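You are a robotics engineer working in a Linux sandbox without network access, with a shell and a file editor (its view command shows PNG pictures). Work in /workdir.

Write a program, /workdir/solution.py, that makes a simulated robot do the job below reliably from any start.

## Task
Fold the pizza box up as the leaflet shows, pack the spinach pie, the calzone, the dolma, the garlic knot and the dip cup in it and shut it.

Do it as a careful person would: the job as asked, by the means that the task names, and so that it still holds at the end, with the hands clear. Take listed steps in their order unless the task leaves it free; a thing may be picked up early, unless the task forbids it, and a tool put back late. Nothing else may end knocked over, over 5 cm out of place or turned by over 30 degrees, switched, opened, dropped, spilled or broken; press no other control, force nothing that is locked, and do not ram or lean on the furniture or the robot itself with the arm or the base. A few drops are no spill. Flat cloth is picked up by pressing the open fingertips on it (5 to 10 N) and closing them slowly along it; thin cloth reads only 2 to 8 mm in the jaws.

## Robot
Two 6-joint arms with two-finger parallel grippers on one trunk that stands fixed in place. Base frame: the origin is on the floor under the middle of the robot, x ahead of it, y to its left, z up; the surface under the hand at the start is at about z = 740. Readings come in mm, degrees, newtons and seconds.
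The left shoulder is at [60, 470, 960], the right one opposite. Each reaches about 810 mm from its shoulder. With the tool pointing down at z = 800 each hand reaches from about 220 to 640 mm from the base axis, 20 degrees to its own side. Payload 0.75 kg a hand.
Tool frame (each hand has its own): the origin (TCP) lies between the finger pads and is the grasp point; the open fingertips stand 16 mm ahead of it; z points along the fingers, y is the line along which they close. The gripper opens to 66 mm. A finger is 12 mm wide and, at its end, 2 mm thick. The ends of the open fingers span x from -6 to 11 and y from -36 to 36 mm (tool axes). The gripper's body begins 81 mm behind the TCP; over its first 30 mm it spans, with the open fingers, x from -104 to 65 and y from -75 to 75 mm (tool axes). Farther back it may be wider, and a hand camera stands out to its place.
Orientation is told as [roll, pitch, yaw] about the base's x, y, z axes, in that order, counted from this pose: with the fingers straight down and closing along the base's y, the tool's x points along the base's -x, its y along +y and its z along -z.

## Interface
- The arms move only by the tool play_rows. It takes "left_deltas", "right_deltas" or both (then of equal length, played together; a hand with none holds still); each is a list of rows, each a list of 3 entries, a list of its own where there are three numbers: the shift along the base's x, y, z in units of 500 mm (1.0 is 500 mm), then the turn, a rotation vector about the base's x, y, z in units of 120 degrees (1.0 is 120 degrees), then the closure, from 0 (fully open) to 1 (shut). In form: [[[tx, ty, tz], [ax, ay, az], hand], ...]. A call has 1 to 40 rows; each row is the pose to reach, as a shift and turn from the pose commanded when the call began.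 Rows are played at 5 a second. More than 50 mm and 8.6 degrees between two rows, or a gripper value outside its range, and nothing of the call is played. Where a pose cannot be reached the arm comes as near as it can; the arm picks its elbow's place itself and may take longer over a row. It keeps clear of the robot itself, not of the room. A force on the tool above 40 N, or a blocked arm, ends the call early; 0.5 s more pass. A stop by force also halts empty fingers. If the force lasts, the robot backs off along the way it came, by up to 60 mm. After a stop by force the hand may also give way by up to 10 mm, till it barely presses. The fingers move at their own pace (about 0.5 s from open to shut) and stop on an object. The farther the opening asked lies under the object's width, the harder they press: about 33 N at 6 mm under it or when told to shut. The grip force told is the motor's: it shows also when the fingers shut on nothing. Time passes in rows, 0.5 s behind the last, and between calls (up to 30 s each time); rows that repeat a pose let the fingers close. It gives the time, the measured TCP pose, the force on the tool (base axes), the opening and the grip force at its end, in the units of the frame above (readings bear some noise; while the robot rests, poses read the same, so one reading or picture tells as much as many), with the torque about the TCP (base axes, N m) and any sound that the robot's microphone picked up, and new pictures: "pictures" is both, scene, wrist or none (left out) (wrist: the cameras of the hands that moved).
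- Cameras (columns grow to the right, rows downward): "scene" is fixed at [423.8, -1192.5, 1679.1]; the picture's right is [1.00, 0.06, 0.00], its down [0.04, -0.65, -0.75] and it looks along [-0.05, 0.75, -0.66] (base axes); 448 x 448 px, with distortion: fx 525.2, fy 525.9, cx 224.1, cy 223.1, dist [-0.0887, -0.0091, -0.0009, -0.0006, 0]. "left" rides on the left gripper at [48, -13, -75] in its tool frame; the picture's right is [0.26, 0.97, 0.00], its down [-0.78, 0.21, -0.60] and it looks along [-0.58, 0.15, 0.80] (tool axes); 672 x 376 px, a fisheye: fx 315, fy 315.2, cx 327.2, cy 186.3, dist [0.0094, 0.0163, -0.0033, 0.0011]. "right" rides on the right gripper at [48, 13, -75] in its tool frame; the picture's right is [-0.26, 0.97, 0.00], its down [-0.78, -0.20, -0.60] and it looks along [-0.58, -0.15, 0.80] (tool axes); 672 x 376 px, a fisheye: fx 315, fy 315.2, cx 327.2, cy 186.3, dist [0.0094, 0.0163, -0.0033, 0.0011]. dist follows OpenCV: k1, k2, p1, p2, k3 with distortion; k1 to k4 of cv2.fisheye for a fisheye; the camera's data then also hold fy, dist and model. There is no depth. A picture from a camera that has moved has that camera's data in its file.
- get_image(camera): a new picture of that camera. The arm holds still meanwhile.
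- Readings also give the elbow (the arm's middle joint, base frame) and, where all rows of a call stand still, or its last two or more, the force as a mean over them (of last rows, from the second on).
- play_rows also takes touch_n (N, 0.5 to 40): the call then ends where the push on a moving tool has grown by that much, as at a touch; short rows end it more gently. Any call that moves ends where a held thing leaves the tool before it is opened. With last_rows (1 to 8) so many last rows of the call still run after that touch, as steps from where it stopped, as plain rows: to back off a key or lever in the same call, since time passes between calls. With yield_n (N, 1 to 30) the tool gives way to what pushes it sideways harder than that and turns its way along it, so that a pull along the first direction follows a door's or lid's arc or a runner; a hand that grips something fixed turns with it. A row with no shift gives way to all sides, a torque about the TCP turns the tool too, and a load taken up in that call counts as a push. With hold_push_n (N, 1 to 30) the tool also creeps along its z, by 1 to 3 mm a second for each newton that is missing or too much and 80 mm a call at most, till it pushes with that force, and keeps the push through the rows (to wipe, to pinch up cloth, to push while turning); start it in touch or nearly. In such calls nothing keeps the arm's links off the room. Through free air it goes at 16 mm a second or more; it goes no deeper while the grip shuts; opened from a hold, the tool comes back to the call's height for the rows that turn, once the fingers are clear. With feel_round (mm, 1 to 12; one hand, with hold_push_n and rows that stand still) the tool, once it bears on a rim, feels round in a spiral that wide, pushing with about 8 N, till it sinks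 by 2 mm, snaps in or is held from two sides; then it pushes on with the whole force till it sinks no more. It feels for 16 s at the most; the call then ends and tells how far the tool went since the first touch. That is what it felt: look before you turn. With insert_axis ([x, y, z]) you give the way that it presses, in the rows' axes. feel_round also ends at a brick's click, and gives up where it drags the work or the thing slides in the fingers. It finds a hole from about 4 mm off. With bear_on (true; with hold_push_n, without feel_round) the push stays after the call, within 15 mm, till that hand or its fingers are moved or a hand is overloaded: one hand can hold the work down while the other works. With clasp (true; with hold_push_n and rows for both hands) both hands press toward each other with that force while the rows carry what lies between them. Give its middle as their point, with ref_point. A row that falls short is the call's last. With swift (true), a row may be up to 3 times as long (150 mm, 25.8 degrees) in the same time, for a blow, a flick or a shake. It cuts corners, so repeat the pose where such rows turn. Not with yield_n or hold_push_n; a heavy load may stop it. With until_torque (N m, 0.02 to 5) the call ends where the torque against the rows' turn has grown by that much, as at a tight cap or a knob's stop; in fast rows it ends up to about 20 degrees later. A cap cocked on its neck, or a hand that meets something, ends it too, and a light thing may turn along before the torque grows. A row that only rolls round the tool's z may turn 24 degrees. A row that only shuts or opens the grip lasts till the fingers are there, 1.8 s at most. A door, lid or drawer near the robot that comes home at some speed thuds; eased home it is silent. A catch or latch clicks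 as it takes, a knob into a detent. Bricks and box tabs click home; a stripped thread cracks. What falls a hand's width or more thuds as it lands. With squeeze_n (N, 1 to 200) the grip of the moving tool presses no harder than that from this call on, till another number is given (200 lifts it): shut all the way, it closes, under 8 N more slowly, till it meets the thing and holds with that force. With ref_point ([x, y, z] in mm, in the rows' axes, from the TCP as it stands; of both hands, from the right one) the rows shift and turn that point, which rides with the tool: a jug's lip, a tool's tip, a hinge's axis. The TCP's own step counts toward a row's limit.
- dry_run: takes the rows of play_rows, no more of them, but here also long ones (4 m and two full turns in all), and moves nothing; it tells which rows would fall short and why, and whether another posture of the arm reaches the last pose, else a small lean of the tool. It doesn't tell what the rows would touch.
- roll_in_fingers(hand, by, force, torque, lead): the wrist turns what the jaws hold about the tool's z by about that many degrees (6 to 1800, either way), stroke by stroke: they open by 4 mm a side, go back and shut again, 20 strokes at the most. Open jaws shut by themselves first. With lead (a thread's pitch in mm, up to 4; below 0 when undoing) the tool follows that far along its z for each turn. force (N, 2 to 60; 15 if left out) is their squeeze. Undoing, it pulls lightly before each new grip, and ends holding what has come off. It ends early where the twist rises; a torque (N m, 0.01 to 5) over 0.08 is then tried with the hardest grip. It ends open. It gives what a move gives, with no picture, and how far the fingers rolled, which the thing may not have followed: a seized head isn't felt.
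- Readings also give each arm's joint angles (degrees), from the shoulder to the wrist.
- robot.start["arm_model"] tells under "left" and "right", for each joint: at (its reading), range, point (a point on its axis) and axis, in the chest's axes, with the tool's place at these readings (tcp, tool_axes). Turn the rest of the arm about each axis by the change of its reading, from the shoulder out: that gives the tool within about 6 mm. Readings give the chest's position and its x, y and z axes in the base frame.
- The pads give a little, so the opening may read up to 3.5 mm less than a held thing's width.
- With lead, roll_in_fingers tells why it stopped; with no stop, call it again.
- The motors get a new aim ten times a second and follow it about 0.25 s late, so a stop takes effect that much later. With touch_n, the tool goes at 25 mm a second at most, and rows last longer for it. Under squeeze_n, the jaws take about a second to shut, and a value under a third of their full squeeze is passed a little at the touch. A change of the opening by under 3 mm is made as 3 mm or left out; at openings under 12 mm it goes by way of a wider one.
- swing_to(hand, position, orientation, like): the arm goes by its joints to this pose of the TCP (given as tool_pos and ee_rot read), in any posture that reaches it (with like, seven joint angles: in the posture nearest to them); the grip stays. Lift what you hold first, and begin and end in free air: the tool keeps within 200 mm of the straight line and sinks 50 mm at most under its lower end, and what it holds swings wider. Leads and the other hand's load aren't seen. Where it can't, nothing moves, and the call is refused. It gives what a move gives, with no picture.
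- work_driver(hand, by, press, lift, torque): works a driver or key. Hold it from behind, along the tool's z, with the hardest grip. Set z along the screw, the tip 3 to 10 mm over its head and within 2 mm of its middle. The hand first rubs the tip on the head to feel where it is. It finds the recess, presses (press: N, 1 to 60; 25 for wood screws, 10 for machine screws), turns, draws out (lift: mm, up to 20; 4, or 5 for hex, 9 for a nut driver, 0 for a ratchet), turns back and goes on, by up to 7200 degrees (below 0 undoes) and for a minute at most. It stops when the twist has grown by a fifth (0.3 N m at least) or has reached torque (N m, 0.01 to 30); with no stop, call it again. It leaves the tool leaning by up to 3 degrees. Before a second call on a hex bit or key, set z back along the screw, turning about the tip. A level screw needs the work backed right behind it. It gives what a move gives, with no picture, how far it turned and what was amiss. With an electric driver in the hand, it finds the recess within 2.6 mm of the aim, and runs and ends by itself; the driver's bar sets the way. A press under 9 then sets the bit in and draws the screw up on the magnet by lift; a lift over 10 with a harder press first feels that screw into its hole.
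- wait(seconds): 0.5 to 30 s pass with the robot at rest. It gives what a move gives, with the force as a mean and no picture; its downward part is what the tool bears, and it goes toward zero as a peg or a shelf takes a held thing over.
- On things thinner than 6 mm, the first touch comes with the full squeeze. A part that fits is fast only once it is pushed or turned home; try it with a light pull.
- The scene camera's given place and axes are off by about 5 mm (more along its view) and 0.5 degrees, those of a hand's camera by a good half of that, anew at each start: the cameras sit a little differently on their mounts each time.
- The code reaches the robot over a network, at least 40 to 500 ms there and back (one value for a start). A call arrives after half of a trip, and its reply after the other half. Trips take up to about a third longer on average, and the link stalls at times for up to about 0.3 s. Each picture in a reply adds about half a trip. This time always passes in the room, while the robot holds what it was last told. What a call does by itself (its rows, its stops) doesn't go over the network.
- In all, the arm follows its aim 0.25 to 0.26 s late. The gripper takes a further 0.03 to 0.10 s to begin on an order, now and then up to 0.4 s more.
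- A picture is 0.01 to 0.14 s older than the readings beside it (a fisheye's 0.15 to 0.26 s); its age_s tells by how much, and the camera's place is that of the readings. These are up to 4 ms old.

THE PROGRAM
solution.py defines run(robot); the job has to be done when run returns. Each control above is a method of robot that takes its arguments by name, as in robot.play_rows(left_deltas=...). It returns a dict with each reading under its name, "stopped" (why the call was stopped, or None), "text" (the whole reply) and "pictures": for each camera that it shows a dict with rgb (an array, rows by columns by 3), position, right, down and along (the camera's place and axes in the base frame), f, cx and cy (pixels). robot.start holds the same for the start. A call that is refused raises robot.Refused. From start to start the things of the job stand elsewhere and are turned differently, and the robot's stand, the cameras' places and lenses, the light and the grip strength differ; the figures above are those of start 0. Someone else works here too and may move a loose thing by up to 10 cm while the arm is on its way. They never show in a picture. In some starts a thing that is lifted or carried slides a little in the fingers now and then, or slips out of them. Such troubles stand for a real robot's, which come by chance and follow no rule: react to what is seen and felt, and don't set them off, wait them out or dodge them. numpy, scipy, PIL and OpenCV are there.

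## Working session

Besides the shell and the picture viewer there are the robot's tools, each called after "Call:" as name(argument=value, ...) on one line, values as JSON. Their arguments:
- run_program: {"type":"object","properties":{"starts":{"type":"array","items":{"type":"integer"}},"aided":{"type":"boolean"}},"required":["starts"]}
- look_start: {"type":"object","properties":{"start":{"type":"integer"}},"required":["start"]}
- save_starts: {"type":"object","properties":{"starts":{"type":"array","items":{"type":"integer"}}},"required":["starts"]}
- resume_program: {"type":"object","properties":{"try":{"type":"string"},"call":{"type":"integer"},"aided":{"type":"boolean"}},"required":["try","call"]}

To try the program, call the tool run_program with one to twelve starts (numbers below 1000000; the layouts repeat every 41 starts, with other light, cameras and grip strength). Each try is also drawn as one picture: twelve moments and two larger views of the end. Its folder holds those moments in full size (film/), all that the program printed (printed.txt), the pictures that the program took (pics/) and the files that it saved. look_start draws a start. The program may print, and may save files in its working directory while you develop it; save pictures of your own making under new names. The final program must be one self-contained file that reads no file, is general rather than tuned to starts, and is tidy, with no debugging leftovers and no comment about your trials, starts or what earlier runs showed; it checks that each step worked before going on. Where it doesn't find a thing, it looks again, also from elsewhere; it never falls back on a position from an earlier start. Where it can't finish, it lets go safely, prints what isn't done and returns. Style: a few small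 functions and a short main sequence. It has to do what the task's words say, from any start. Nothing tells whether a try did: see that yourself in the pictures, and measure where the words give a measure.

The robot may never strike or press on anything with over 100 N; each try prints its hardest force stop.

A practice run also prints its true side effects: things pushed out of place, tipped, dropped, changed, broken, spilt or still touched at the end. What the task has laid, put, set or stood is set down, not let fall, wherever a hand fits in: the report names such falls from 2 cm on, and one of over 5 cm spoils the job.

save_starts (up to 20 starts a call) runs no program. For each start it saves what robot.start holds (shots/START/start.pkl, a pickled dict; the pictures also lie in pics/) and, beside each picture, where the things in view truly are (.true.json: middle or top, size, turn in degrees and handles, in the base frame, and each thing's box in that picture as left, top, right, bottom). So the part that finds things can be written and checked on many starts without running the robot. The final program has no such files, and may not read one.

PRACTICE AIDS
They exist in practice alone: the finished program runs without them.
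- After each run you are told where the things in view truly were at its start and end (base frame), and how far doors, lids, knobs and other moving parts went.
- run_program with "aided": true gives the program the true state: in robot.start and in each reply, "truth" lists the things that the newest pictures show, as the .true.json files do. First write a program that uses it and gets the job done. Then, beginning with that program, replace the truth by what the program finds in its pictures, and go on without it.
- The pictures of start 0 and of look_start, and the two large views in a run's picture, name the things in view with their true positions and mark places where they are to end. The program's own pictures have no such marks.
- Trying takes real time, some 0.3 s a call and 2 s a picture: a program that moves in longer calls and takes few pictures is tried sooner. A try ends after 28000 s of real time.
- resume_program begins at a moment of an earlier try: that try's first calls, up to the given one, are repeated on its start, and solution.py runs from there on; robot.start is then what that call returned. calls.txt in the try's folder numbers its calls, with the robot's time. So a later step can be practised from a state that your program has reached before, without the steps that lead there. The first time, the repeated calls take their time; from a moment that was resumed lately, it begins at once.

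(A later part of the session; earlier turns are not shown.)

```bash
cd /workdir; cat src/e_fit.py src/e_food.py src/f_move.py
```

```text
def match_outline(view, rims, faces, reach):
    """Look, within `reach` pixels of the box's expected outline, for steps from card to table.

    Returns which rim points have one, how far off it is (pixels), and the pixels that each moves per mm.
    """
    points, along, normal = rims[:3]
    uv, mask = view.project(points), view.cover(faces)
    out = unit(view.project(points + along) - uv) @ [[0, 1], [-1, 0]]
    half = abs(((view.project(points + 1.5 * normal) - uv) * out).sum(1))[:, None]
    out *= 1 - 2 * (sample(mask, uv + (half + 2) * out) > .5)[:, None]
    edge = uv + half * out
    free = sum(sample(mask, edge + k * out) for k in (2, 4, 6)) < .5
    index = np.flatnonzero(free & along.any(1) & (sample(mask, edge - 3 * out) > .5))
    if not len(index):
        return index, np.zeros(0), np.zeros((0, 3))
    steps = np.arange(-reach, reach + .1, .5)

    def profile(image, shift):
        return sample(image, edge[index, None] + (steps + shift)[:, None] * out[index, None])

    drop = profile(view.redness, -1) - profile(view.redness, 1)
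    score = drop * (profile(view.card, -3) > .5) * (profile(view.table, 3.5) > .5) / (1 + (steps / reach) ** 2)
    peak = (abs(steps - steps[score.argmax(1), None]) <= 1.5) * np.maximum(drop - .04, 0) ** 2
    found = score.max(1) > .05
    index, offset = index[found], (peak @ steps)[found] / peak.sum(1)[found]
    gain = [((view.project(points[index] + axis) - uv[index]) * out[index]).sum(1) for axis in (X, Y, Z)]
    return index, offset, np.transpose(gain)


def camera_motion(view):
    """The camera's shift and turn for one unit of each of its carrier's errors."""
    carrier = view.carrier
    p, axes = carrier.camera(view, carrier.error)
    moved = [carrier.camera(view, carrier.error + step) for step in .01 * np.eye(len(carrier.error))]
    return np.array([np.r_[q - p, rotvec(other @ axes.T)] for q, other in moved]).T / .01


def fingertip_offsets(view):
    """Where the open fingers' outer corners show in the plane of their tips, less where they belong."""
    offsets = []
    for s in (1, -1):
        plane = grid(np.arange(-8, 20, .1), s * np.arange(22, 48, .1), TIP[2])
        value = sample(view.picture['rgb'].max(2), view.pixels((plane - view.mount[0]) @ view.mount[1]))
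        _, labels, stats, _ = cv2.connectedComponentsWithStats(np.uint8(value <= np.percentile(value, [5, 60]).mean()))
        i, j = np.nonzero(labels == 1 + stats[1:, cv2.CC_STAT_AREA].argmax())
        corner = np.argsort(i - j)[-30:]
        offsets.append(plane[i[corner], j[corner], :2].mean(0) - [7.9, 33.6 * s])
    return np.array(offsets)


class Gauge:
    """Fits the box, and with it the errors of arms and cameras, to the box's outline in pictures."""

    SLIP = np.array([.8] * 3 + [.12] * 3)

    def __init__(self, carriers):
        self.carriers = carriers
        ends = np.cumsum([len(c.SPREAD) for c in carriers])
        self.slot = {c: slice(end - len(c.SPREAD), end) for c, end in zip(carriers, ends)}
        self.known = np.diag(np.concatenate([c.SPREAD for c in carriers]) ** -2.)
        self.errors = np.zeros(ends[-1])

    def adopt(self, errors):
        for carrier, slot in self.slot.items():
            carrier.error = errors[slot]

    def sight_fingers(self, views):
        """Learn how a hand's camera sits, from where the fingertips show in its pictures."""
        J, offsets = np.zeros((4, len(self.errors))), np.median([fingertip_offsets(v) for v in views], axis=0)
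        for s, rows in ((1, J[:2]), (-1, J[2:])):
            ray = np.array([7.9, 33.6 * s, TIP[2]]) - views[0].mount[0]
            onto_plane = (np.eye(3) - np.outer(ray, Z) / ray[2])[:2]
            rows[:, self.slot[views[0].carrier]][:, 15:] = -onto_plane @ np.c_[np.eye(3), np.radians(np.cross(np.eye(3), ray).T)]
        self.known = self.known + J.T @ J / .15 ** 2
        self.errors = self.errors + np.linalg.solve(self.known, J.T @ (offsets.ravel() - J @ self.errors) / .15 ** 2)
        self.adopt(self.errors)

    def fit(self, box, views, doubt, reaches):
        """Fit `box` in place. `doubt` is how far each crease may be from its present angle.

        Returns the outline's support (matched points), and the errors with what is then known of them.
        """
        n, m = len(self.errors), 3 + len(CREASES)
        start = np.r_[self.errors, box.pose, list(box.angle.values()), np.zeros(6 * len(views))]
        prior = np.diag(np.r_[np.ones(n), 100, 100, 30, [doubt[c] for c in CREASES], np.tile(self.SLIP, len(views))] ** -2.)
        prior[:n, :n] = self.known
        x, motions = start.copy(), [camera_motion(view) for view in views]
        for reach in reaches:
            A, b, support = prior.copy(), prior @ (start - x), []
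            rims, faces = box.rims(), box.faces()
            for i, view in enumerate(views):
                view.slip = x[n + m + 6 * i:][:6]
                view.place()
                index, offset, gain = match_outline(view, rims, faces, reach)
                points, J = rims[0][index], np.zeros((len(index), len(x)))
                camera = -np.c_[gain, np.radians(np.cross(points - view.eye, gain))].reshape(-1, 6)
                J[:, self.slot[view.carrier]] = camera @ motions[i]
                J[:, n:n + 3] = np.c_[gain[:, :2], np.radians(np.cross(points - box.frame()[0], gain)[:, 2])]
                J[:, n + 3:n + m] = np.einsum('pck,pk->pc', rims[3][index], gain)
                J[:, n + m + 6 * i:][:, :6] = camera
                weight = 1 / (1 + reach ** 2 / 16) / (1 + (4 * offset / reach) ** 2)
                A += J.T @ (J * weight[:, None])
                b += J.T @ (offset * weight)
                support.append((abs(offset) < 1.2).sum())
            x = x + np.linalg.solve(A, b)
            self.adopt(x[:n])
            box.pose, box.angle = x[n:n + 3], dict(zip(CREASES, x[n + 3:n + m]))
        self.adopt(self.errors)
        return np.array(support), (x[:n], np.linalg.inv(np.linalg.inv(A)[:n, :n]))

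    def learn(self, errors, known):
        self.errors, self.known = errors, known
        self.adopt(errors)


def grid(xs, ys, z=0.):
    return np.stack(np.broadcast_arrays(np.asarray(xs, float)[:, None], ys, z), -1)


MAP_STEP = 4
MAP = grid(np.arange(0, 900, MAP_STEP), np.arange(-720, 720, MAP_STEP))


def search(box, views, yaws):
    """The pose at which the box's plan best covers the card that the pictures show on the table."""
    seen = sum(sample(view.votes(), view.project(MAP)) for view in views) * np.float32(MAP[..., 0] > 150)
    size, best = 110, (-np.inf, None)
    seen = cv2.copyMakeBorder(np.tanh(seen / 2), *[size] * 4, cv2.BORDER_CONSTANT, value=0)
    for yaw in yaws:
        plan = np.zeros((2 * size + 1,) * 2, np.uint8)
        for face in box.faces((NONE, turn(yaw * Z))):
            cv2.fillPoly(plan, [np.int32(np.round(face[:, 1::-1] / MAP_STEP)) + size], 1)
        plan = np.float32(2. * plan - cv2.dilate(plan, cv2.getStructuringElement(cv2.MORPH_ELLIPSE, (17, 17))))
        _, score, _, (j, i) = cv2.minMaxLoc(cv2.matchTemplate(seen, plan, cv2.TM_CCORR))
        if score > best[0]:
            best = score, np.array([*MAP[i, j, :2], yaw])
    return best[1]


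def scan_crease(box, name, views):
    """Set a crease to the angle at which the box covers the most card and the least table."""
    votes, expected, scores = [view.votes() for view in views], box.angle[name], {}
    for angle in range(-60 if 'ear' in name.split() else 0, 141, 5):
        box.angle[name] = angle
        faces = box.faces()
        covered = sum((view.cover(faces) * vote).sum() for view, vote in zip(views, votes))
        scores[angle] = covered - 2 * abs(angle - expected)
    box.angle[name] = max(scores, key=scores.get)


def misfit(box, views):
    """The share of the box's place in the pictures at which the table shows instead."""
    faces = box.faces()
    masks = [cv2.erode(view.cover(faces), np.ones((5, 5))) > 0 for view in views]
    table, card = (sum(getattr(view, kind)[mask].sum() for view, mask in zip(views, masks)) for kind in ('table', 'card'))
    return table / (table + card + 100)


# ---------------------------------------------------------------- the foods

def ring(a, b, z, y=0):
    return [(a * c, y + b * s, z) for c, s in zip(*cos_sin(np.arange(0, 360, 20)))]


def both_halves(z, *half):
    return [(s * x, y, z) for x, y in half for s in (1, -1)]


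# shape: points whose hull shows in that colour, with the jaws closing along y; level: the height at which it
# is gripped, `depth` behind the fingertips; turns: the yaws at which it looks and grips differently.
Kind = namedtuple('Kind', 'colour shape width level depth turns')
PIE = (32, -20), (29, -23), (3, 22)
KINDS = {
    'spinach pie': Kind('dough', both_halves(0, *PIE) + both_halves(17, *PIE) + both_halves(22, (24, -18), (2, 15)),
                        46, 11, 7, range(0, 360, 5)),
    'calzone': Kind('dough', both_halves(3, (39, -21), (37, -5), (28, 10), (15, 18), (0, 20)) + ring(33, 17, 13, -3)
                    + ring(18, 9, 22, -3), 41, 11, 7, range(0, 360, 5)),
    'dolma': Kind('leaf', both_halves(10, (27, -12), (29, 0), (27, 12)) + both_halves(1, (26, -6), (26, 6))
                  + both_halves(20, (26, -6), (26, 6)), 24, 11, 7, range(0, 180, 5)),
    'garlic knot': Kind('dough', ring(17, 17, 1) + ring(21, 21, 9) + ring(14, 14, 21), 41, 11, 7, [0]),
    'dip cup': Kind('blue', ring(27, 27, 24), 54, 22, 14, [0])}
LIKE, FAINT = .73, .5    # the scores from which a food counts as seen: anywhere, and where it is expected or hard to see


def evidence(view, colour, box, known):
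    """Per pixel: 1 where a food of that colour shows, -1 where table, card or another food does, else 0.

    What standing panels hide, and the `known` foods of the same colour, are left out.
    """
    own = view.food[colour]
    if colour == 'dough':
        own = own | view.card & (cv2.dilate(view.cover(box.faces()), np.ones((7, 7))) == 0)
    other = (view.table | view.card | np.any(list(view.food.values()), axis=0)) & ~view.glare
    votes = np.where(own, 1., -np.float32(other))
    votes[view.cover([np.maximum(face, [-np.inf, -np.inf, 15]) for face in box.faces() if face[:, 2].max() > 27]) > 0] = 0
    for name, (x, y, yaw) in known.items():
        if KINDS[name].colour == colour:
            hull = cv2.convexHull(np.int32(view.project(np.array(KINDS[name].shape) @ turn(yaw * Z).T + [x, y, 3])))
            cv2.fillConvexPoly(votes, hull, 0)
    return votes


def clearness(view, spot):
    """How much a view tells about a spot: the nearer and the steeper, the more."""
    ray = view.eye - spot
    return (200 * ray[..., 2] / (ray ** 2).sum(-1)) ** 2


def examine(name, views, box, known, spot, radius, step=1.):
    """The pose (x, y, yaw) near a spot at which a food best explains the pictures, and how well (1: fully)."""
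    kind, size = KINDS[name], int(56 / step)
    span = step * np.arange(-size - int(radius / step), size + int(radius / step) + 1)
    patch = grid(spot[0] + span, spot[1] + span, kind.level)
    middle = patch[len(span) // 2, len(span) // 2]
    seen = [(sample(evidence(view, kind.colour, box, known), view.project(patch)), view) for view in views]
    seen = [(image, view.eye - middle, clearness(view, middle) * abs(image).mean()) for image, view in seen]
    seen = sorted(seen, key=lambda s: -s[2])[:3]
    floor, best = .05 * sum(s[2] for s in seen) + 1e-9, (-1, None)
    for yaw in kind.turns:
        shape, sums = np.array(kind.shape) @ turn(yaw * Z).T, 0
        for image, ray, weight in seen:
            flat = shape - (shape[:, 2:] - kind.level) * ray / ray[2]
            inside = np.zeros((2 * size + 1,) * 2, np.uint8)
            cv2.fillConvexPoly(inside, cv2.convexHull(np.int32(8 * (flat[:, 1::-1] / step + size))), 1, shift=3)
            around = (cv2.distanceTransform(1 - inside, cv2.DIST_L2, 3) < 8 / step) - inside
            sums = sums + weight * np.array([cv2.matchTemplate(part, np.float32(mask / mask.sum()), cv2.TM_CCORR)
                                             for mask in (inside, around) for part in (image, abs(image))])
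        score = (sums[0] / (sums[1] + floor) - sums[2] / (sums[3] + floor)) / 2
        if score.max() > best[0]:
            i, j = np.mean(np.nonzero(score > score.max() - .01), axis=1)
            best = score.max(), np.array([*(patch[size, size, :2] + step * np.array([i, j])), yaw])
    return best[1], best[0]


def find_foods(views, box, known, ground):
    """For each food but the known ones, its likeliest pose anywhere on the table, and how well that fits."""
    names, found = [name for name in KINDS if name not in known], {}
    inland = cv2.erode(np.uint8(ground), np.ones((11, 11)))
    for colour in {KINDS[name].colour for name in names}:
        wanted = [name for name in names if KINDS[name].colour == colour]
        plane = MAP + KINDS[wanted[0]].level * Z
        seen = [sample(evidence(view, colour, box, known), view.project(plane)) * clearness(view, plane) for view in views]
        share = sum(seen) / (np.abs(seen).sum(0) + .01)
        peaks = (cv2.blur(share, (5, 5)) - cv2.blur(share, (25, 25))) * inland * (cv2.blur(share, (3, 3)) > .2)
        spots = []
        while peaks.max() > .4 and len(spots) < len(wanted) + 4:
            spots.append(MAP[np.unravel_index(peaks.argmax(), peaks.shape)])
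            peaks[np.linalg.norm(MAP - spots[-1], axis=-1) < 46] = 0
        fits = [[examine(name, views, box, known, spot, 24, 2.) for spot in spots] for name in wanted]
        scores = np.array([[score for _, score in row] for row in fits]).reshape(len(wanted), len(spots))
        for i, j in zip(*linear_sum_assignment(scores ** 5, maximize=True)):
            found[wanted[i]] = fits[i][j]
    return found


def footprint(name, pose):
    """A food's outline seen from above."""
    plan = cv2.convexHull(np.float32(KINDS[name].shape)[:, :2].copy())[:, 0]
    return np.c_[plan, np.zeros(len(plan))] @ turn(pose[2] * Z).T + [*pose[:2], 0]


def is_gone(name, pose, views):
    """Whether some picture shows the bare table where a food should be."""
    outline = footprint(name, pose)
    core = .3 * outline.mean(0) + .7 * outline + KINDS[name].level * Z
    return any(view.table[view.cover([core]) > 0].sum() > max(20, .85 * view.cover([core]).sum()) for view in views)


def in_box(box, name, pose, slack=0):
    """Whether a food lies on the part of the floor that is to hold the foods, or within `slack` mm of it."""
    origin, axes = box.frame()
    return (abs((footprint(name, pose) - origin) @ axes + 2 * Y)[:, :2] <= 77 + slack).all()


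# ---------------------------------------------------------------- motion

# A waypoint: the fingertips' place, the tool's axes, the opening (None: as it is) and the force to push with.
Way = namedtuple('Way', 'tip R opening force', defaults=(None, NONE))


def by_finger(point, R, side, opening, force=NONE):
    """The waypoint that puts the inner tip of one finger, the one toward `side`, on a point."""
    corner = [np.clip(-100 * R[2, 0], -6, 6), np.sign(R[:, 1] @ side) * opening / 2, 0]
    return Way(point - R @ corner, R, opening, force)


def between(start, end, count):
    """`count` even steps from one pose to another."""
    twist = rotvec(end[1] @ start[1].T)
    return [(start[0] + (end[0] - start[0]) * k, turn(twist * k) @ start[1]) for k in np.arange(1, count + 1) / count]


def steps_needed(start, end, mm, degrees):
    return int(max(np.linalg.norm(end[0] - start[0]) / mm, np.linalg.norm(rotvec(end[1] @ start[1].T)) / degrees) + .9999)


class Hands:
    """Moves the arms by waypoints given in one frame."""

    def __init__(self, job, frame=(NONE, np.eye(3))):
        self.robot, self.arms, self.backdrop, (self.origin, self.axes) = job.robot, job.arms, job.backdrop, frame
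        self.clicks = 0

    def outward(self, tip, R):
        return self.origin + self.axes @ tip, self.axes @ R

    def inward(self, tip, R):
        return self.axes.T @ (tip - self.origin), self.axes.T @ R

    def goal(self, arm):
        return Way(*self.inward(*arm.goal), None, self.axes.T @ arm.force)

    def miss(self, arm):
        """How far the fingertips are from where they were sent."""
        return self.axes.T @ (arm.tip()[0] - arm.goal[0])

    def note(self, reply):
        for arm in self.arms:
            arm.read(reply)
        self.clicks += (reply.get('heard') or '').count('click')
        return reply

    def wait(self, seconds):
        self.note(self.robot.wait(seconds=seconds))

    def anchor(self, arm):
        """Rows count from the last command: make that known by giving it as an absolute pose, in free air."""
        p, R = arm.flip @ arm.sent[0] + TABLE, Rotation.from_matrix(arm.flip @ arm.sent[1] @ arm.flip @ DOWN)
        with suppress(self.robot.Refused):    # then it is tried again at the next halt
            self.note(self.robot.swing_to(hand=arm.name, position=p.tolist(), like=list(arm.posture),
                                          orientation=R.as_euler('xyz', degrees=True).tolist()))
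            arm.adrift = False

    def play(self, rows, carrying=False, **options):
        """Play rows of (TCP, axes, opening) for each arm, in as many calls as it takes."""
        while True:
            fine = {arm: [] for arm in rows}
            for row in zip(*rows.values()):
                last = [done[-1] if done else arm.sent for arm, done in fine.items()]
                count = max(1, *(steps_needed(a, b, 48, 8.4) for a, b in zip(last, row)))
                for done, a, b in zip(fine.values(), last, row):
                    done += [(*pose, b[2]) for pose in between(a, b, count)]
            total = len(next(iter(fine.values())))
            played, call = min(total, 40), dict(options, **({'pictures': 'none'} if total > 40 else {}))
            for arm, done in fine.items():
                call[arm.name + '_deltas'] = [
                    [(arm.flip @ (p - arm.sent[0]) / 500).tolist(),
                     (rotvec(arm.flip @ R @ arm.sent[1].T @ arm.flip) / 120).tolist(), float(1 - opening / OPEN)]
                    for p, R, opening in done[:played]]
                arm.sent = done[played - 1][:2]
            reply = self.note(self.robot.play_rows(**call))
            for arm in rows:
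                arm.adrift |= f'{arm.name} hand out of reach' in reply['text']
            if 'left the tool' in (reply['stopped'] or '') and not carrying:
                played = min(int(re.search(r'row (\d+)', reply['stopped'])[1]), total - 1)
                for arm in self.arms:    # any stop resets the commands of both hands
                    fine.setdefault(arm, [(*arm.sent, arm.opening)] * total)
                    arm.sent, arm.adrift = arm.told, True
            elif reply['stopped']:
                for arm in self.arms:
                    arm.halt()
                raise Trouble(reply['stopped'])
            if played == total:
                return reply
            rows = {arm: done[played:] for arm, done in fine.items()}

    def move_both(self, plans, step=25, twist=6, hold=0, **options):
        """Take each arm through its waypoints, in rows of at most `step` mm and `twist` degrees."""
        rows = {arm: [] for arm in plans}
        for ways in zip(*plans.values()):
            ends = [(*self.outward(way.tip, way.R), self.axes @ way.force) for way in ways]
            count = max(max(steps_needed(arm.goal, end, step, twist), int(np.linalg.norm(end[2] - arm.force) / 3 + .999), 1)
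                        for arm, end in zip(plans, ends))
            for arm, way, end in zip(plans, ways, ends):
                if way.opening is not None:
                    arm.opening = np.clip(way.opening, 0, OPEN)
                forces = np.linspace(arm.force, end[2], count + 1)[1:]
                rows[arm] += [(*arm.aim(*pose, f), arm.opening) for pose, f in zip(between(arm.goal, end, count), forces)]
                arm.goal, arm.force = end[:2], end[2]
        return self.play({arm: done + done[-1:] * hold for arm, done in rows.items()}, **options)

    def move(self, arm, *ways, **options):
        return self.move_both({arm: ways}, **options)

    def move_against(self, arm, holder, *ways, **options):
        """Move one arm while the other, which holds the box down, takes up a share of its push."""
        grip = self.goal(holder)
        holds = [grip._replace(force=grip.force * Z - .55 * way.force * (X + Y)) for way in ways]
        return self.move_both({arm: ways, holder: holds}, **options)

    def leaned(self, arm, tip, R):
        """R, leaned toward the arm's shoulder as far as the reach asks."""
        p, Q = self.outward(tip, R)
        axis = unit(np.cross(Z, arm.shoulder - p))
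        for angle in range(50):
            if arm.solve(p, turn(angle * axis) @ Q)[1] > 2:
                return self.axes.T @ turn(angle * axis) @ Q
        return R

    def is_clear(self, way):
        """Whether the open hand at a waypoint keeps off what stands behind the box."""
        return self.backdrop.around(hand_points(Way(*self.outward(way.tip, way.R), OPEN))) > 20

    def held_back(self, arm, tip, R, limit):
        """A waypoint within reach, and no further from the robot than x = `limit`."""
        tip = tip - max(self.outward(tip, R)[0][0] - limit, 0) * self.axes[0]
        return Way(tip, self.leaned(arm, tip, R))

    def swing(self, arm, start, end, limit):
        """Waypoints of a swing by the joints, at an even climb, that goes no further out than x = `limit`."""
        start, end = (self.held_back(arm, way.tip, way.R, limit) for way in (start, end))
        first, last = (arm.joints(p - R @ TIP, R)[0] for p, R in (self.outward(*way[:2]) for way in (start, end)))
        count, ways = int(max(abs(last - first).max() / 6, np.linalg.norm(end.tip - start.tip) / 35)) + 1, [start]
        for k in np.arange(1, count + 1) / count:
            p, R = arm.chain(first + (last - first) * k)[:2]
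            tip, R = self.inward(p + R @ TIP, R)
            tip[2] = start.tip[2] + (end.tip[2] - start.tip[2]) * k
            ways.append(self.held_back(arm, tip, R, limit))
        return ways

    def travel(self, arm, way, *onward, height=85, **options):
        """Ease off, rise to `height`, swing over, clear of the backdrop, come down at a waypoint and go on from there."""
        here, ways = self.goal(arm), []
        if arm.force.any():
            ways += [Way(here.tip + rise * Z, here.R) for rise in (0, 2, 6, 12)]
        start, end = (self.held_back(arm, np.r_[w.tip[:2], max(w.tip[2], height)], w.R, np.inf) for w in (here, way))
        if here.tip[2] < height - 12:
            ways.append(start)
        if arm.adrift:
            self.move(arm, *ways, start)
            self.anchor(arm)
            ways = []
        for limit in range(750, 340, -25):
            swing = self.swing(arm, start, end, limit)
            if height < CARRY or all(map(self.is_clear, swing)):
                break
        for step in [*swing, end]:
            if steps_needed((ways or [here])[-1], step, 1, 1) > 1:
                ways.append(step._replace(opening=way.opening))
        reply = self.move(arm, *ways, way, *onward, step=35, twist=7.5, **options)
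        if (arm.adrift or np.linalg.norm(self.miss(arm)) > 14) and 'out of reach' not in reply['text']:
            self.anchor(arm)
        return reply
```

```bash
cd /workdir; cat src/g_job.py src/h_room.py src/i_food.py
```

```text
# ---------------------------------------------------------------- looking

# Poses from which the front hand looks, as (x, y, z, yaw, lean toward x, lean toward y); the rear one mirrors them.
ASIDE = (330, 420, 240, 0, 25, 0)
SURVEY = ((340, 170, 240, 0, 25, 0), (420, 200, 220, -150, -15, 0), (400, 330, 220, -90, 0, -15),
          (380, 300, 220, 70, 0, 15), ASIDE)
SURVEY_AGAIN = ((300, 300, 240, 30, 15, 0), (440, 420, 220, -120, -10, -10), (430, 460, 220, 20, 10, 10), ASIDE)
# These are counted from the middle of the blank.
MIDDLE = -80 * Y
LOOKOUT = (0, 250, 170, -90, 0, -10)
CLOSE = ((-60, 200, 90, 0, -10, 25), (20, 140, 110, 30, -30, 10), (0, 110, 100, 90, 0, 25), (0, 50, 120, -90, 0, 35),
         (40, 170, 110, -160, 10, 10), (90, 200, 100, -90, 10, 15), (-80, 210, 100, -60, -20, 10), LOOKOUT)
INSIDE = ((0, 60, 160, -90, 0, 35), LOOKOUT)
ASKEW = ((-70, 170, 170, -50, 0, 10), (60, 200, 170, -130, 0, 0), LOOKOUT)
WIDE, NARROW = (45, 35, 25, 16, 10, 6, 4, 3, 3), (20, 14, 9, 6, 4, 3, 3)    # how far edges are sought, round by round


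class Job:
    """The robot, and what it knows of the box, the foods and the table."""

    def __init__(self, robot, reply, mirror):
        self.robot = robot
        self.arms = self.front, self.rear = Arm(1, mirror, reply), Arm(-1, mirror, reply)
        self.scene, self.mirror = Tripod(mirror), mirror
        self.gauge = Gauge([*self.arms, self.scene])
        self.box, self.foods = Box(), {}
        self.ground, self.edge = MAP[..., 0] > 150, 0
        self.backdrop = Backdrop(self.ground)
        self.bent = {}    # how far each crease has been bent at the most
        self.felt = set()    # creases that the fingers know to be folded
        self.measured, self.clicks = False, 0
        self.fallen = set()    # foods that have slipped from the fingers and were not set down since
        self.barred = []    # grips that an arm has fallen short of, as (food, arm, the tool's axes)

    @property
    def table(self):
        return Hands(self)

    @property
    def hands(self):
        return Hands(self, self.box.frame())

    def stand(self, hands, arm, pose, about=NONE, **options):
        x, y, z, yaw, lean_x, lean_y = pose
        tip, R = about + [x, arm.side * y, z], hand(arm.side * yaw, lean_x, arm.side * lean_y)
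        for limit in range(650, 340, -15):
            if hands.is_clear(way := hands.held_back(arm, tip, R, limit)):
                break
        return hands.travel(arm, way._replace(opening=OPEN), height=self.box.height() + 36, **options)

    def pictures(self, poses, about_box=False):
        """Views of both hands from these poses, and the scene camera's."""
        hands, about = (self.hands, MIDDLE) if about_box else (self.table, NONE)
        order = sorted(self.arms, key=lambda arm: arm.force[2] < -1)
        if len(poses) > 1:
            for arm in order:
                self.stand(hands, arm, poses[-1], about)
        views = [View(self.stand(hands, arm, pose, about, hold=2, pictures='wrist')['pictures'][arm.name], arm)
                 for arm in order for pose in poses]
        return views + [self.scene_view()]

    def scene_view(self):
        return View(self.robot.get_image(camera='scene')['pictures']['scene'], self.scene)

    def confirm_box(self):
        if misfit(self.box, [self.scene_view()]) > .04:
            raise Trouble('the box has been moved')

    def move_box(self, box):
        """Take over a new state of the box; the foods in it have gone along."""
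        (before, Q), (origin, R) = self.box.frame(), box.frame()
        for name in [name for name, pose in self.foods.items() if in_box(self.box, name, pose, 15)]:
            x, y, yaw = self.foods[name]
            self.foods[name] = np.r_[(origin + R @ Q.T @ ([x, y, 0] - before))[:2], yaw + box.pose[2] - self.box.pose[2]]
        self.box = box

    def fit_box(self, views, changed=(), yaws=(), learn=False):
        """Fit the box to the views, after a search over these yaws if any; tells whether it fits well."""
        box = deepcopy(self.box)
        if len(yaws):
            box.pose = search(box, views, yaws)
        for name in [name for name in changed if name not in self.felt]:
            scan_crease(box, name, views)
        doubt = {name: 8 if name in changed else 2 if abs(angle) > 3 else .2 for name, angle in box.angle.items()}
        if 'inner wall' in self.felt:
            doubt.update({'wall top': .2, 'inner wall': .2})
        support, knowledge = self.gauge.fit(box, views, doubt, WIDE if len(yaws) else NARROW)
        if support.sum() < 35 * len(views) or misfit(box, views) > .02:
            return False
        self.move_box(box)
        if learn:
            self.gauge.learn(*knowledge)
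        return True

    def locate(self, changed=(), poses=(LOOKOUT,), learn=False):
        """Find where the box lies now and how the named creases stand."""
        for poses, about_box in ((poses, True), (ASKEW, True), (SURVEY, False)):
            views = self.pictures(poses, about_box)
            around = self.box.pose[2] + np.arange(-40, 41, 4)
            if (self.fit_box(views, changed, learn=learn) or self.fit_box(views, changed, around, learn)
                    or self.fit_box(views, [name for name in CREASES if name not in self.felt], around)):
                break
        else:
            raise Trouble('the box is not to be seen')
        if gone := [name for name, pose in self.foods.items() if is_gone(name, pose, views)]:
            self.seek_foods(gone)

    def seek_foods(self, names, views=()):
        """Find the named foods, in these views or else in new ones."""
        missing, views = set(names), list(views)
        known = {name: pose for name, pose in self.foods.items() if name not in names and in_box(self.box, name, pose, 15)}
        for poses in ([()] if views else []) + [SURVEY, SURVEY_AGAIN]:
            views = (self.pictures(poses) if poses else []) + views
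            if poses is SURVEY and self.felt:
                views += self.pictures(INSIDE, about_box=True)
            for name, (pose, score) in find_foods(views, self.box, known, self.ground).items():
                hard_to_see = name in self.fallen or poses is SURVEY_AGAIN or in_box(self.box, name, pose, 20)
                if score > (FAINT if name in missing and hard_to_see else LIKE):
                    self.foods[name] = pose
                    missing.discard(name)
            if not missing:
                return
        raise Trouble('not to be seen: ' + ', '.join(missing))

    def chart_ground(self, views):
        """Note where the table top is free to be seen, or lies under the blank or a food, and where its near edge is."""
        ground = np.uint8(sum(sample(view.table, view.project(MAP)) for view in views) > .9)
        for outline in self.box.faces() + [footprint(*food) for food in self.foods.items()]:
            cv2.fillPoly(ground, [np.int32((outline - MAP[0, 0])[:, 1::-1] / MAP_STEP + .5)], 1)
        ground = cv2.morphologyEx(ground, cv2.MORPH_OPEN, np.ones((3, 3)))
        ground = cv2.morphologyEx(ground, cv2.MORPH_CLOSE, np.ones((11, 11)), borderValue=0) > 0
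        self.edge = np.median(MAP[ground.argmax(0), 0, 0][abs(MAP[0, :, 1]) < 450])
        self.ground = ground & (MAP[..., 0] >= self.edge)
        self.backdrop = Backdrop(self.ground)


def survey(robot, reply, mirror=1):
    """Look over the table: find the blank and the foods, and take the measure of arms and cameras."""
    job, views = Job(robot, reply, mirror), []
    for poses in (SURVEY, SURVEY_AGAIN):
        views += job.pictures(poses)
        if poses is SURVEY:
            for arm in job.arms:
                job.gauge.sight_fingers([view for view in views if view.carrier is arm])
        if job.fit_box(views, yaws=range(-180, 180, 5), learn=True):
            break
    else:
        raise Trouble('the blank is not to be seen')
    if abs(job.box.pose[2]) > 90 and mirror > 0:
        return survey(robot, robot.wait(seconds=.5), -1)
    job.seek_foods(KINDS, views)
    job.chart_ground(views)
    return job


# ---------------------------------------------------------------- room for the hand

PLATFORM_X, PLATFORM_Z = 184, 114    # the robot's own stand reaches this far over the table
PEDESTAL = 122    # the radius kept free round each arm's foot
BANDS = (6, 27, 53, PLATFORM_Z, 170)    # heights from which on the room is charted


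def hand_points(way):
    """Points on the fingers, on the underside of the gripper's body and on the wrist."""
    fingers = [(2.5 + x * (6 + back / 10), s * (way.opening / 2 + y * min(2 + .47 * back, 22)), 16 - back)
               for back in range(0, 97, 6) for x in (-1, 0, 1) for y in (0, .33, .67, 1) for s in (1, -1)]
    body = [grid(np.linspace(*xs, 9), np.linspace(-y, y, 9), z).reshape(-1, 3)
            for xs, y, z in (((-28, 28), 75, -81.), ((-104, 70), 30, -81.), ((40, 70), 30, -65.), ((-35, 35), 35, -200.))]
    return way.tip + (np.vstack([fingers, *body]) - TIP) @ way.R.T


class Backdrop:
    """How far points are from what hides the far part of the table. That is taken to lean back like the leaflet."""

    def __init__(self, ground):
        self.map = MAP_STEP * cv2.distanceTransform(np.uint8(ground | (MAP[..., 0] < 500)), cv2.DIST_L2, 5).clip(0, 99) - 8

    def around(self, points):
        cells = (points - MAP[0, 0] - .33 * points[:, 2:] * X)[:, :2] / MAP_STEP + .5
        return self.map[tuple(np.int32(np.clip(cells, 0, np.array(self.map.shape) - 1)).T)].min()


class Room:
    """How far points are, sideways, from the box's walls, the foods, the robot's stand and the backdrop."""

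    STEP = 2

    def __init__(self, job, without=None):
        foods = [footprint(name, pose) + 25 * Z for name, pose in job.foods.items() if name != without]
        self.backdrop, self.maps = job.backdrop, []
        for level in BANDS:
            taken = np.zeros(2 * np.array(MAP.shape[:2]), np.uint8)
            taken[:PLATFORM_X // self.STEP] = level < PLATFORM_Z
            for i, j in self.cells(np.array([arm.shoulder for arm in job.arms])).tolist():
                cv2.circle(taken, (j, i), PEDESTAL // self.STEP, 1, -1)
            for outline in job.box.faces() + foods:
                if outline[:, 2].max() > level:
                    cv2.fillPoly(taken, [self.cells(outline)[:, ::-1].copy()], 1)
            self.maps.append(self.STEP * cv2.distanceTransform(1 - taken, cv2.DIST_L2, 5) - 1)
        self.maps = np.array(self.maps)

    def cells(self, points):
        return np.int32(np.clip((points - MAP[0, 0])[:, :2] / self.STEP + .5, 0, np.array(MAP.shape[:2]) * 2 - 1))

    def around(self, points):
        bands = np.searchsorted(BANDS[1:], points[:, 2])
        return min(self.maps[(bands, *self.cells(points).T)].min(), self.backdrop.around(points))


# ---------------------------------------------------------------- moving the foods

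SQUEEZE = 4    # soft food keeps a dent from about 7 N on
CARRY = 72    # how high a food is lifted: over the walls, even if it has slid down in the fingers
# Where each food goes in the box (x, y, yaw), in the order of packing. The row with the calzone lies to the robot's left.
SLOTS = {'dolma': (50, -38, 90), 'dip cup': (-47, -32, 0), 'garlic knot': (9, -38, 0),
         'spinach pie': (42, 37, 0), 'calzone': (-35, 38, 0)}
Target = namedtuple('Target', 'cost pose z')
Transfer = namedtuple('Transfer', 'cost arm pick put target')


def packed(job, name):
    return name not in job.fallen and in_box(job.box, name, job.foods[name], 4)


def box_targets(job, name):
    """Places in the box, the nearer to the food's own slot the better."""
    x, y, yaw = SLOTS[name]
    slot, (origin, axes) = np.array([x, y * job.mirror - 1, 0]), job.box.frame()
    spots = [*(slot + grid(range(-6, 7, 3), range(-6, 7, 3)).reshape(-1, 3)), *grid(range(-64, 65, 8), range(-64, 65, 8)).reshape(-1, 3)]
    targets = [Target(np.linalg.norm(spot - slot) + 20 * (twist % 180 > 0), np.r_[(origin + axes @ spot)[:2], job.box.pose[2] + yaw + twist], 4)
               for spot in spots for twist in (0, 90, 180, 270)]
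    return [target for target in targets if in_box(job.box, name, target.pose)]


def table_targets(job, name, busy):
    """Places on the table outside the busy area, the nearer to the food and to easy reach the better."""
    spare = cv2.distanceTransform(np.uint8(job.ground & ~busy), cv2.DIST_L2, 5) * MAP_STEP
    size = np.linalg.norm(footprint(name, NONE), axis=1).max()
    spots = MAP[::4, ::4][(spare > size + 12)[::4, ::4]]
    return [Target(np.linalg.norm(spot[:2] - job.foods[name][:2]) / 20 + abs(spot[0] - 400) / 12 + abs(spot[1]) / 20,
                   np.r_[spot[:2], yaw], 1) for spot in spots if 260 < spot[0] < 600 for yaw in (0, 90, 180, 270)]


def plan_transfer(job, name, targets, margin):
    """The best arm, grip and target for a food: upright, within reach, and with `margin` mm round food and fingers."""
    kind, pose, room = KINDS[name], job.foods[name], Room(job, name)
    floor, best = 3 * in_box(job.box, name, pose, 20), Transfer(np.inf, *[None] * 4)
    outline = np.vstack([np.linspace(a, b, 6) for a, b in zip(footprint(name, NONE), np.roll(footprint(name, NONE), 1, 0))] + [NONE])

    def tight(points, wanted):
        clear = room.around(points)
        return np.inf if clear < 1 else 3 * max(wanted - clear, 0)

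    def grip(place, z, R, gap):
        return Way(np.array([*place[:2], z + kind.level]) + kind.depth * R[:, 2], R, min(kind.width + gap, OPEN))

    def reaches(arm, way):
        return all(arm.solve(way.tip + rise * Z, way.R)[1] > 2 for rise in (0, CARRY + 4))

    targets = [t._replace(cost=t.cost + tight(outline @ turn(t.pose[2] * Z).T + [*t.pose[:2], 10], margin)) for t in targets]
    targets = sorted((t for t in targets if t.cost < np.inf), key=lambda t: t.cost)
    round_food = len(kind.turns) == 1
    twists = range(0, 360, 30) if round_food else (0, 180)
    leans = sorted(product((0, 10, -10, 20, -20, 30, -30), (0, 6, -6, 12, -12)), key=lambda l: abs(l[0]) + 4 * abs(l[1]))
    for (lean, tilt), twist, arm in product(leans, twists, job.arms):
        cost, R = abs(lean) / 2 + 2 * abs(tilt), hand(0, lean, tilt)
        pick = grip(pose, floor, turn((pose[2] + twist) * Z) @ R, 18)
        if not targets or cost + targets[0].cost >= best.cost or not reaches(arm, pick):
            continue
        if any(bar[:2] == (name, arm) and np.linalg.norm(rotvec(bar[2] @ pick.R.T)) < 15 for bar in job.barred):
            continue
        if room.around(hand_points(pick)) < 3:
            pick = pick._replace(opening=kind.width + 9)
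            cost += 10
        cost += tight(hand_points(pick), 8) + abs(arm.solve(*pick[:2])[0][5]) / 100
        for target in targets[:400]:
            if cost + target.cost >= best.cost:
                break
            put = grip(target.pose, target.z, turn((target.pose[2] + twist * (not round_food)) * Z) @ R, 8)
            total = cost + target.cost + tight(hand_points(put), margin)
            if total < best.cost and reaches(arm, put):
                best = Transfer(total, arm, pick, put, target)
    return best if best.arm else None


def look_closely(job, name, arm, way):
    """Look at a food from a waypoint just above it; tells how far it is from where it was thought to be."""
    way = way._replace(R=job.table.leaned(arm, way.tip, way.R))
    view = View(job.table.travel(arm, way, height=CARRY + 10, hold=2, pictures='wrist')['pictures'][arm.name], arm)
    before, others = job.foods[name], {other: pose for other, pose in job.foods.items() if other != name}
    pose, score = examine(name, [view], job.box, others, before, 20)
    if score < FAINT:
        job.seek_foods([name])
        return np.inf
    job.foods[name] = pose
    return np.linalg.norm(pose[:2] - before[:2])


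def drawn_back(way):
    return Way(way.tip - 75 * way.R[:, 2], way.R, OPEN)


def approach(job, name, targets, margin):
    """Bring a hand down over a food, planning anew while that is not where it was seen last. None if no grip will do."""
    looked = None
    for _ in range(10):
        plan = plan_transfer(job, name, targets, margin)
        if plan is None:
            return None
        if plan.arm is looked:
            if look_closely(job, name, plan.arm, plan.pick._replace(tip=plan.pick.tip + 32 * Z)) < 7:
                return plan
            looked = None
        else:
            job.stand(job.table, next(arm for arm in job.arms if arm is not plan.arm), ASIDE)
            looked = plan.arm if look_closely(job, name, plan.arm, drawn_back(plan.pick)) < 12 else None
    raise Trouble(f'the {name} is not where it was seen')


def carry(job, name, plan):
    """Take a food, set it down at its target and let go; tells whether it stayed in the fingers all the way."""
    hands, arm, pick, put = job.table, plan.arm, plan.pick, plan.put

    def holding():
        return abs(arm.width - KINDS[name].width) < 10

    def release(way):
        hands.move(arm, way._replace(opening=max(way.opening, arm.width + 8)), hold=3, squeeze_n=200)
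        hands.move(arm, Way(way.tip + CARRY * Z, way.R), step=15)

    job.confirm_box()
    hands.move(arm, pick, step=8, hold=2)
    if arm.adrift:
        job.barred.append((name, arm, pick.R))
        return False
    hands.move(arm, pick._replace(opening=0), hold=8, squeeze_n=SQUEEZE)
    if not holding():
        release(pick)
        return False
    try:
        hands.move(arm, Way(pick.tip + 10 * Z, pick.R), Way(pick.tip + CARRY * Z, pick.R), step=10, carrying=True)
        hands.travel(arm, *[Way(put.tip + rise * Z, put.R) for rise in (CARRY, CARRY, 60, 48, 36, 28)], height=CARRY, carrying=True)
        job.confirm_box()
        hands.move(arm, Way(put.tip, put.R), step=5, hold=2, carrying=True)
    except Trouble:
        if holding():
            hands.travel(arm, Way(pick.tip + 15 * Z, pick.R), height=CARRY + 10)
            hands.move(arm, Way(pick.tip, pick.R), step=5, hold=2)
            release(pick)
            raise
    if not holding():
        hands.move(arm, hands.goal(arm)._replace(opening=put.opening), squeeze_n=200)
        job.fallen.add(name)
        return False
    release(put)
    job.foods[name] = plan.target.pose
    job.fallen.discard(name)
    return True


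def move_food(job, name, targets, margin):
    """Bring a food to the best of the targets, and see where it has ended up. False if none can be reached."""
    plan = approach(job, name, targets, margin)
    if plan and carry(job, name, plan):
        look_closely(job, name, plan.arm, drawn_back(plan.put))
    elif plan:
        job.seek_foods([name])
    return plan is not None


def set_aside(job, name):
    return move_food(job, name, table_targets(job, name, busy_area(job)), 20)


def pack(job, name):
    """Put a food in the box, by way of the table if no grip serves both ends."""
    bring(job, CENTRAL, ROUGHLY)
    if not move_food(job, name, box_targets(job, name), 5) and not set_aside(job, name):
        job.fallen.discard(name)    # if it is in the box and no hand fits in, it stays as it lies
        job.seek_foods([name])


def busy_area(job):
    """The part of the table that the box crosses on its way to the work places, and that the hands need there."""
    busy, box = np.zeros(MAP.shape[:2], np.uint8), deepcopy(job.box)
    areas = [np.array([(170, -325, 0), (560, -325, 0), (560, 390, 0), (170, 390, 0)])]
    for box.pose in np.linspace(job.box.pose, pose_at(job, OUTER), 12):
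        areas += box.faces()
    for area in areas:
        cv2.fillPoly(busy, [np.int32((area - MAP[0, 0])[:, 1::-1] / MAP_STEP + .5)], 1)
    return cv2.dilate(busy, np.ones((5, 5))) > 0


def in_the_way(job):
    busy = busy_area(job)
    return [name for name, pose in job.foods.items() if not packed(job, name)
            and sample(busy, (footprint(name, pose) - MAP[0, 0])[:, 1::-1] / MAP_STEP).any()]


def clear_table(job):
    """Set the foods that lie in the way aside."""
    for _ in range(10):
        names = sorted(in_the_way(job), key=lambda name: -abs(job.foods[name][1]))
        if not any(set_aside(job, name) for name in names):
            return
```

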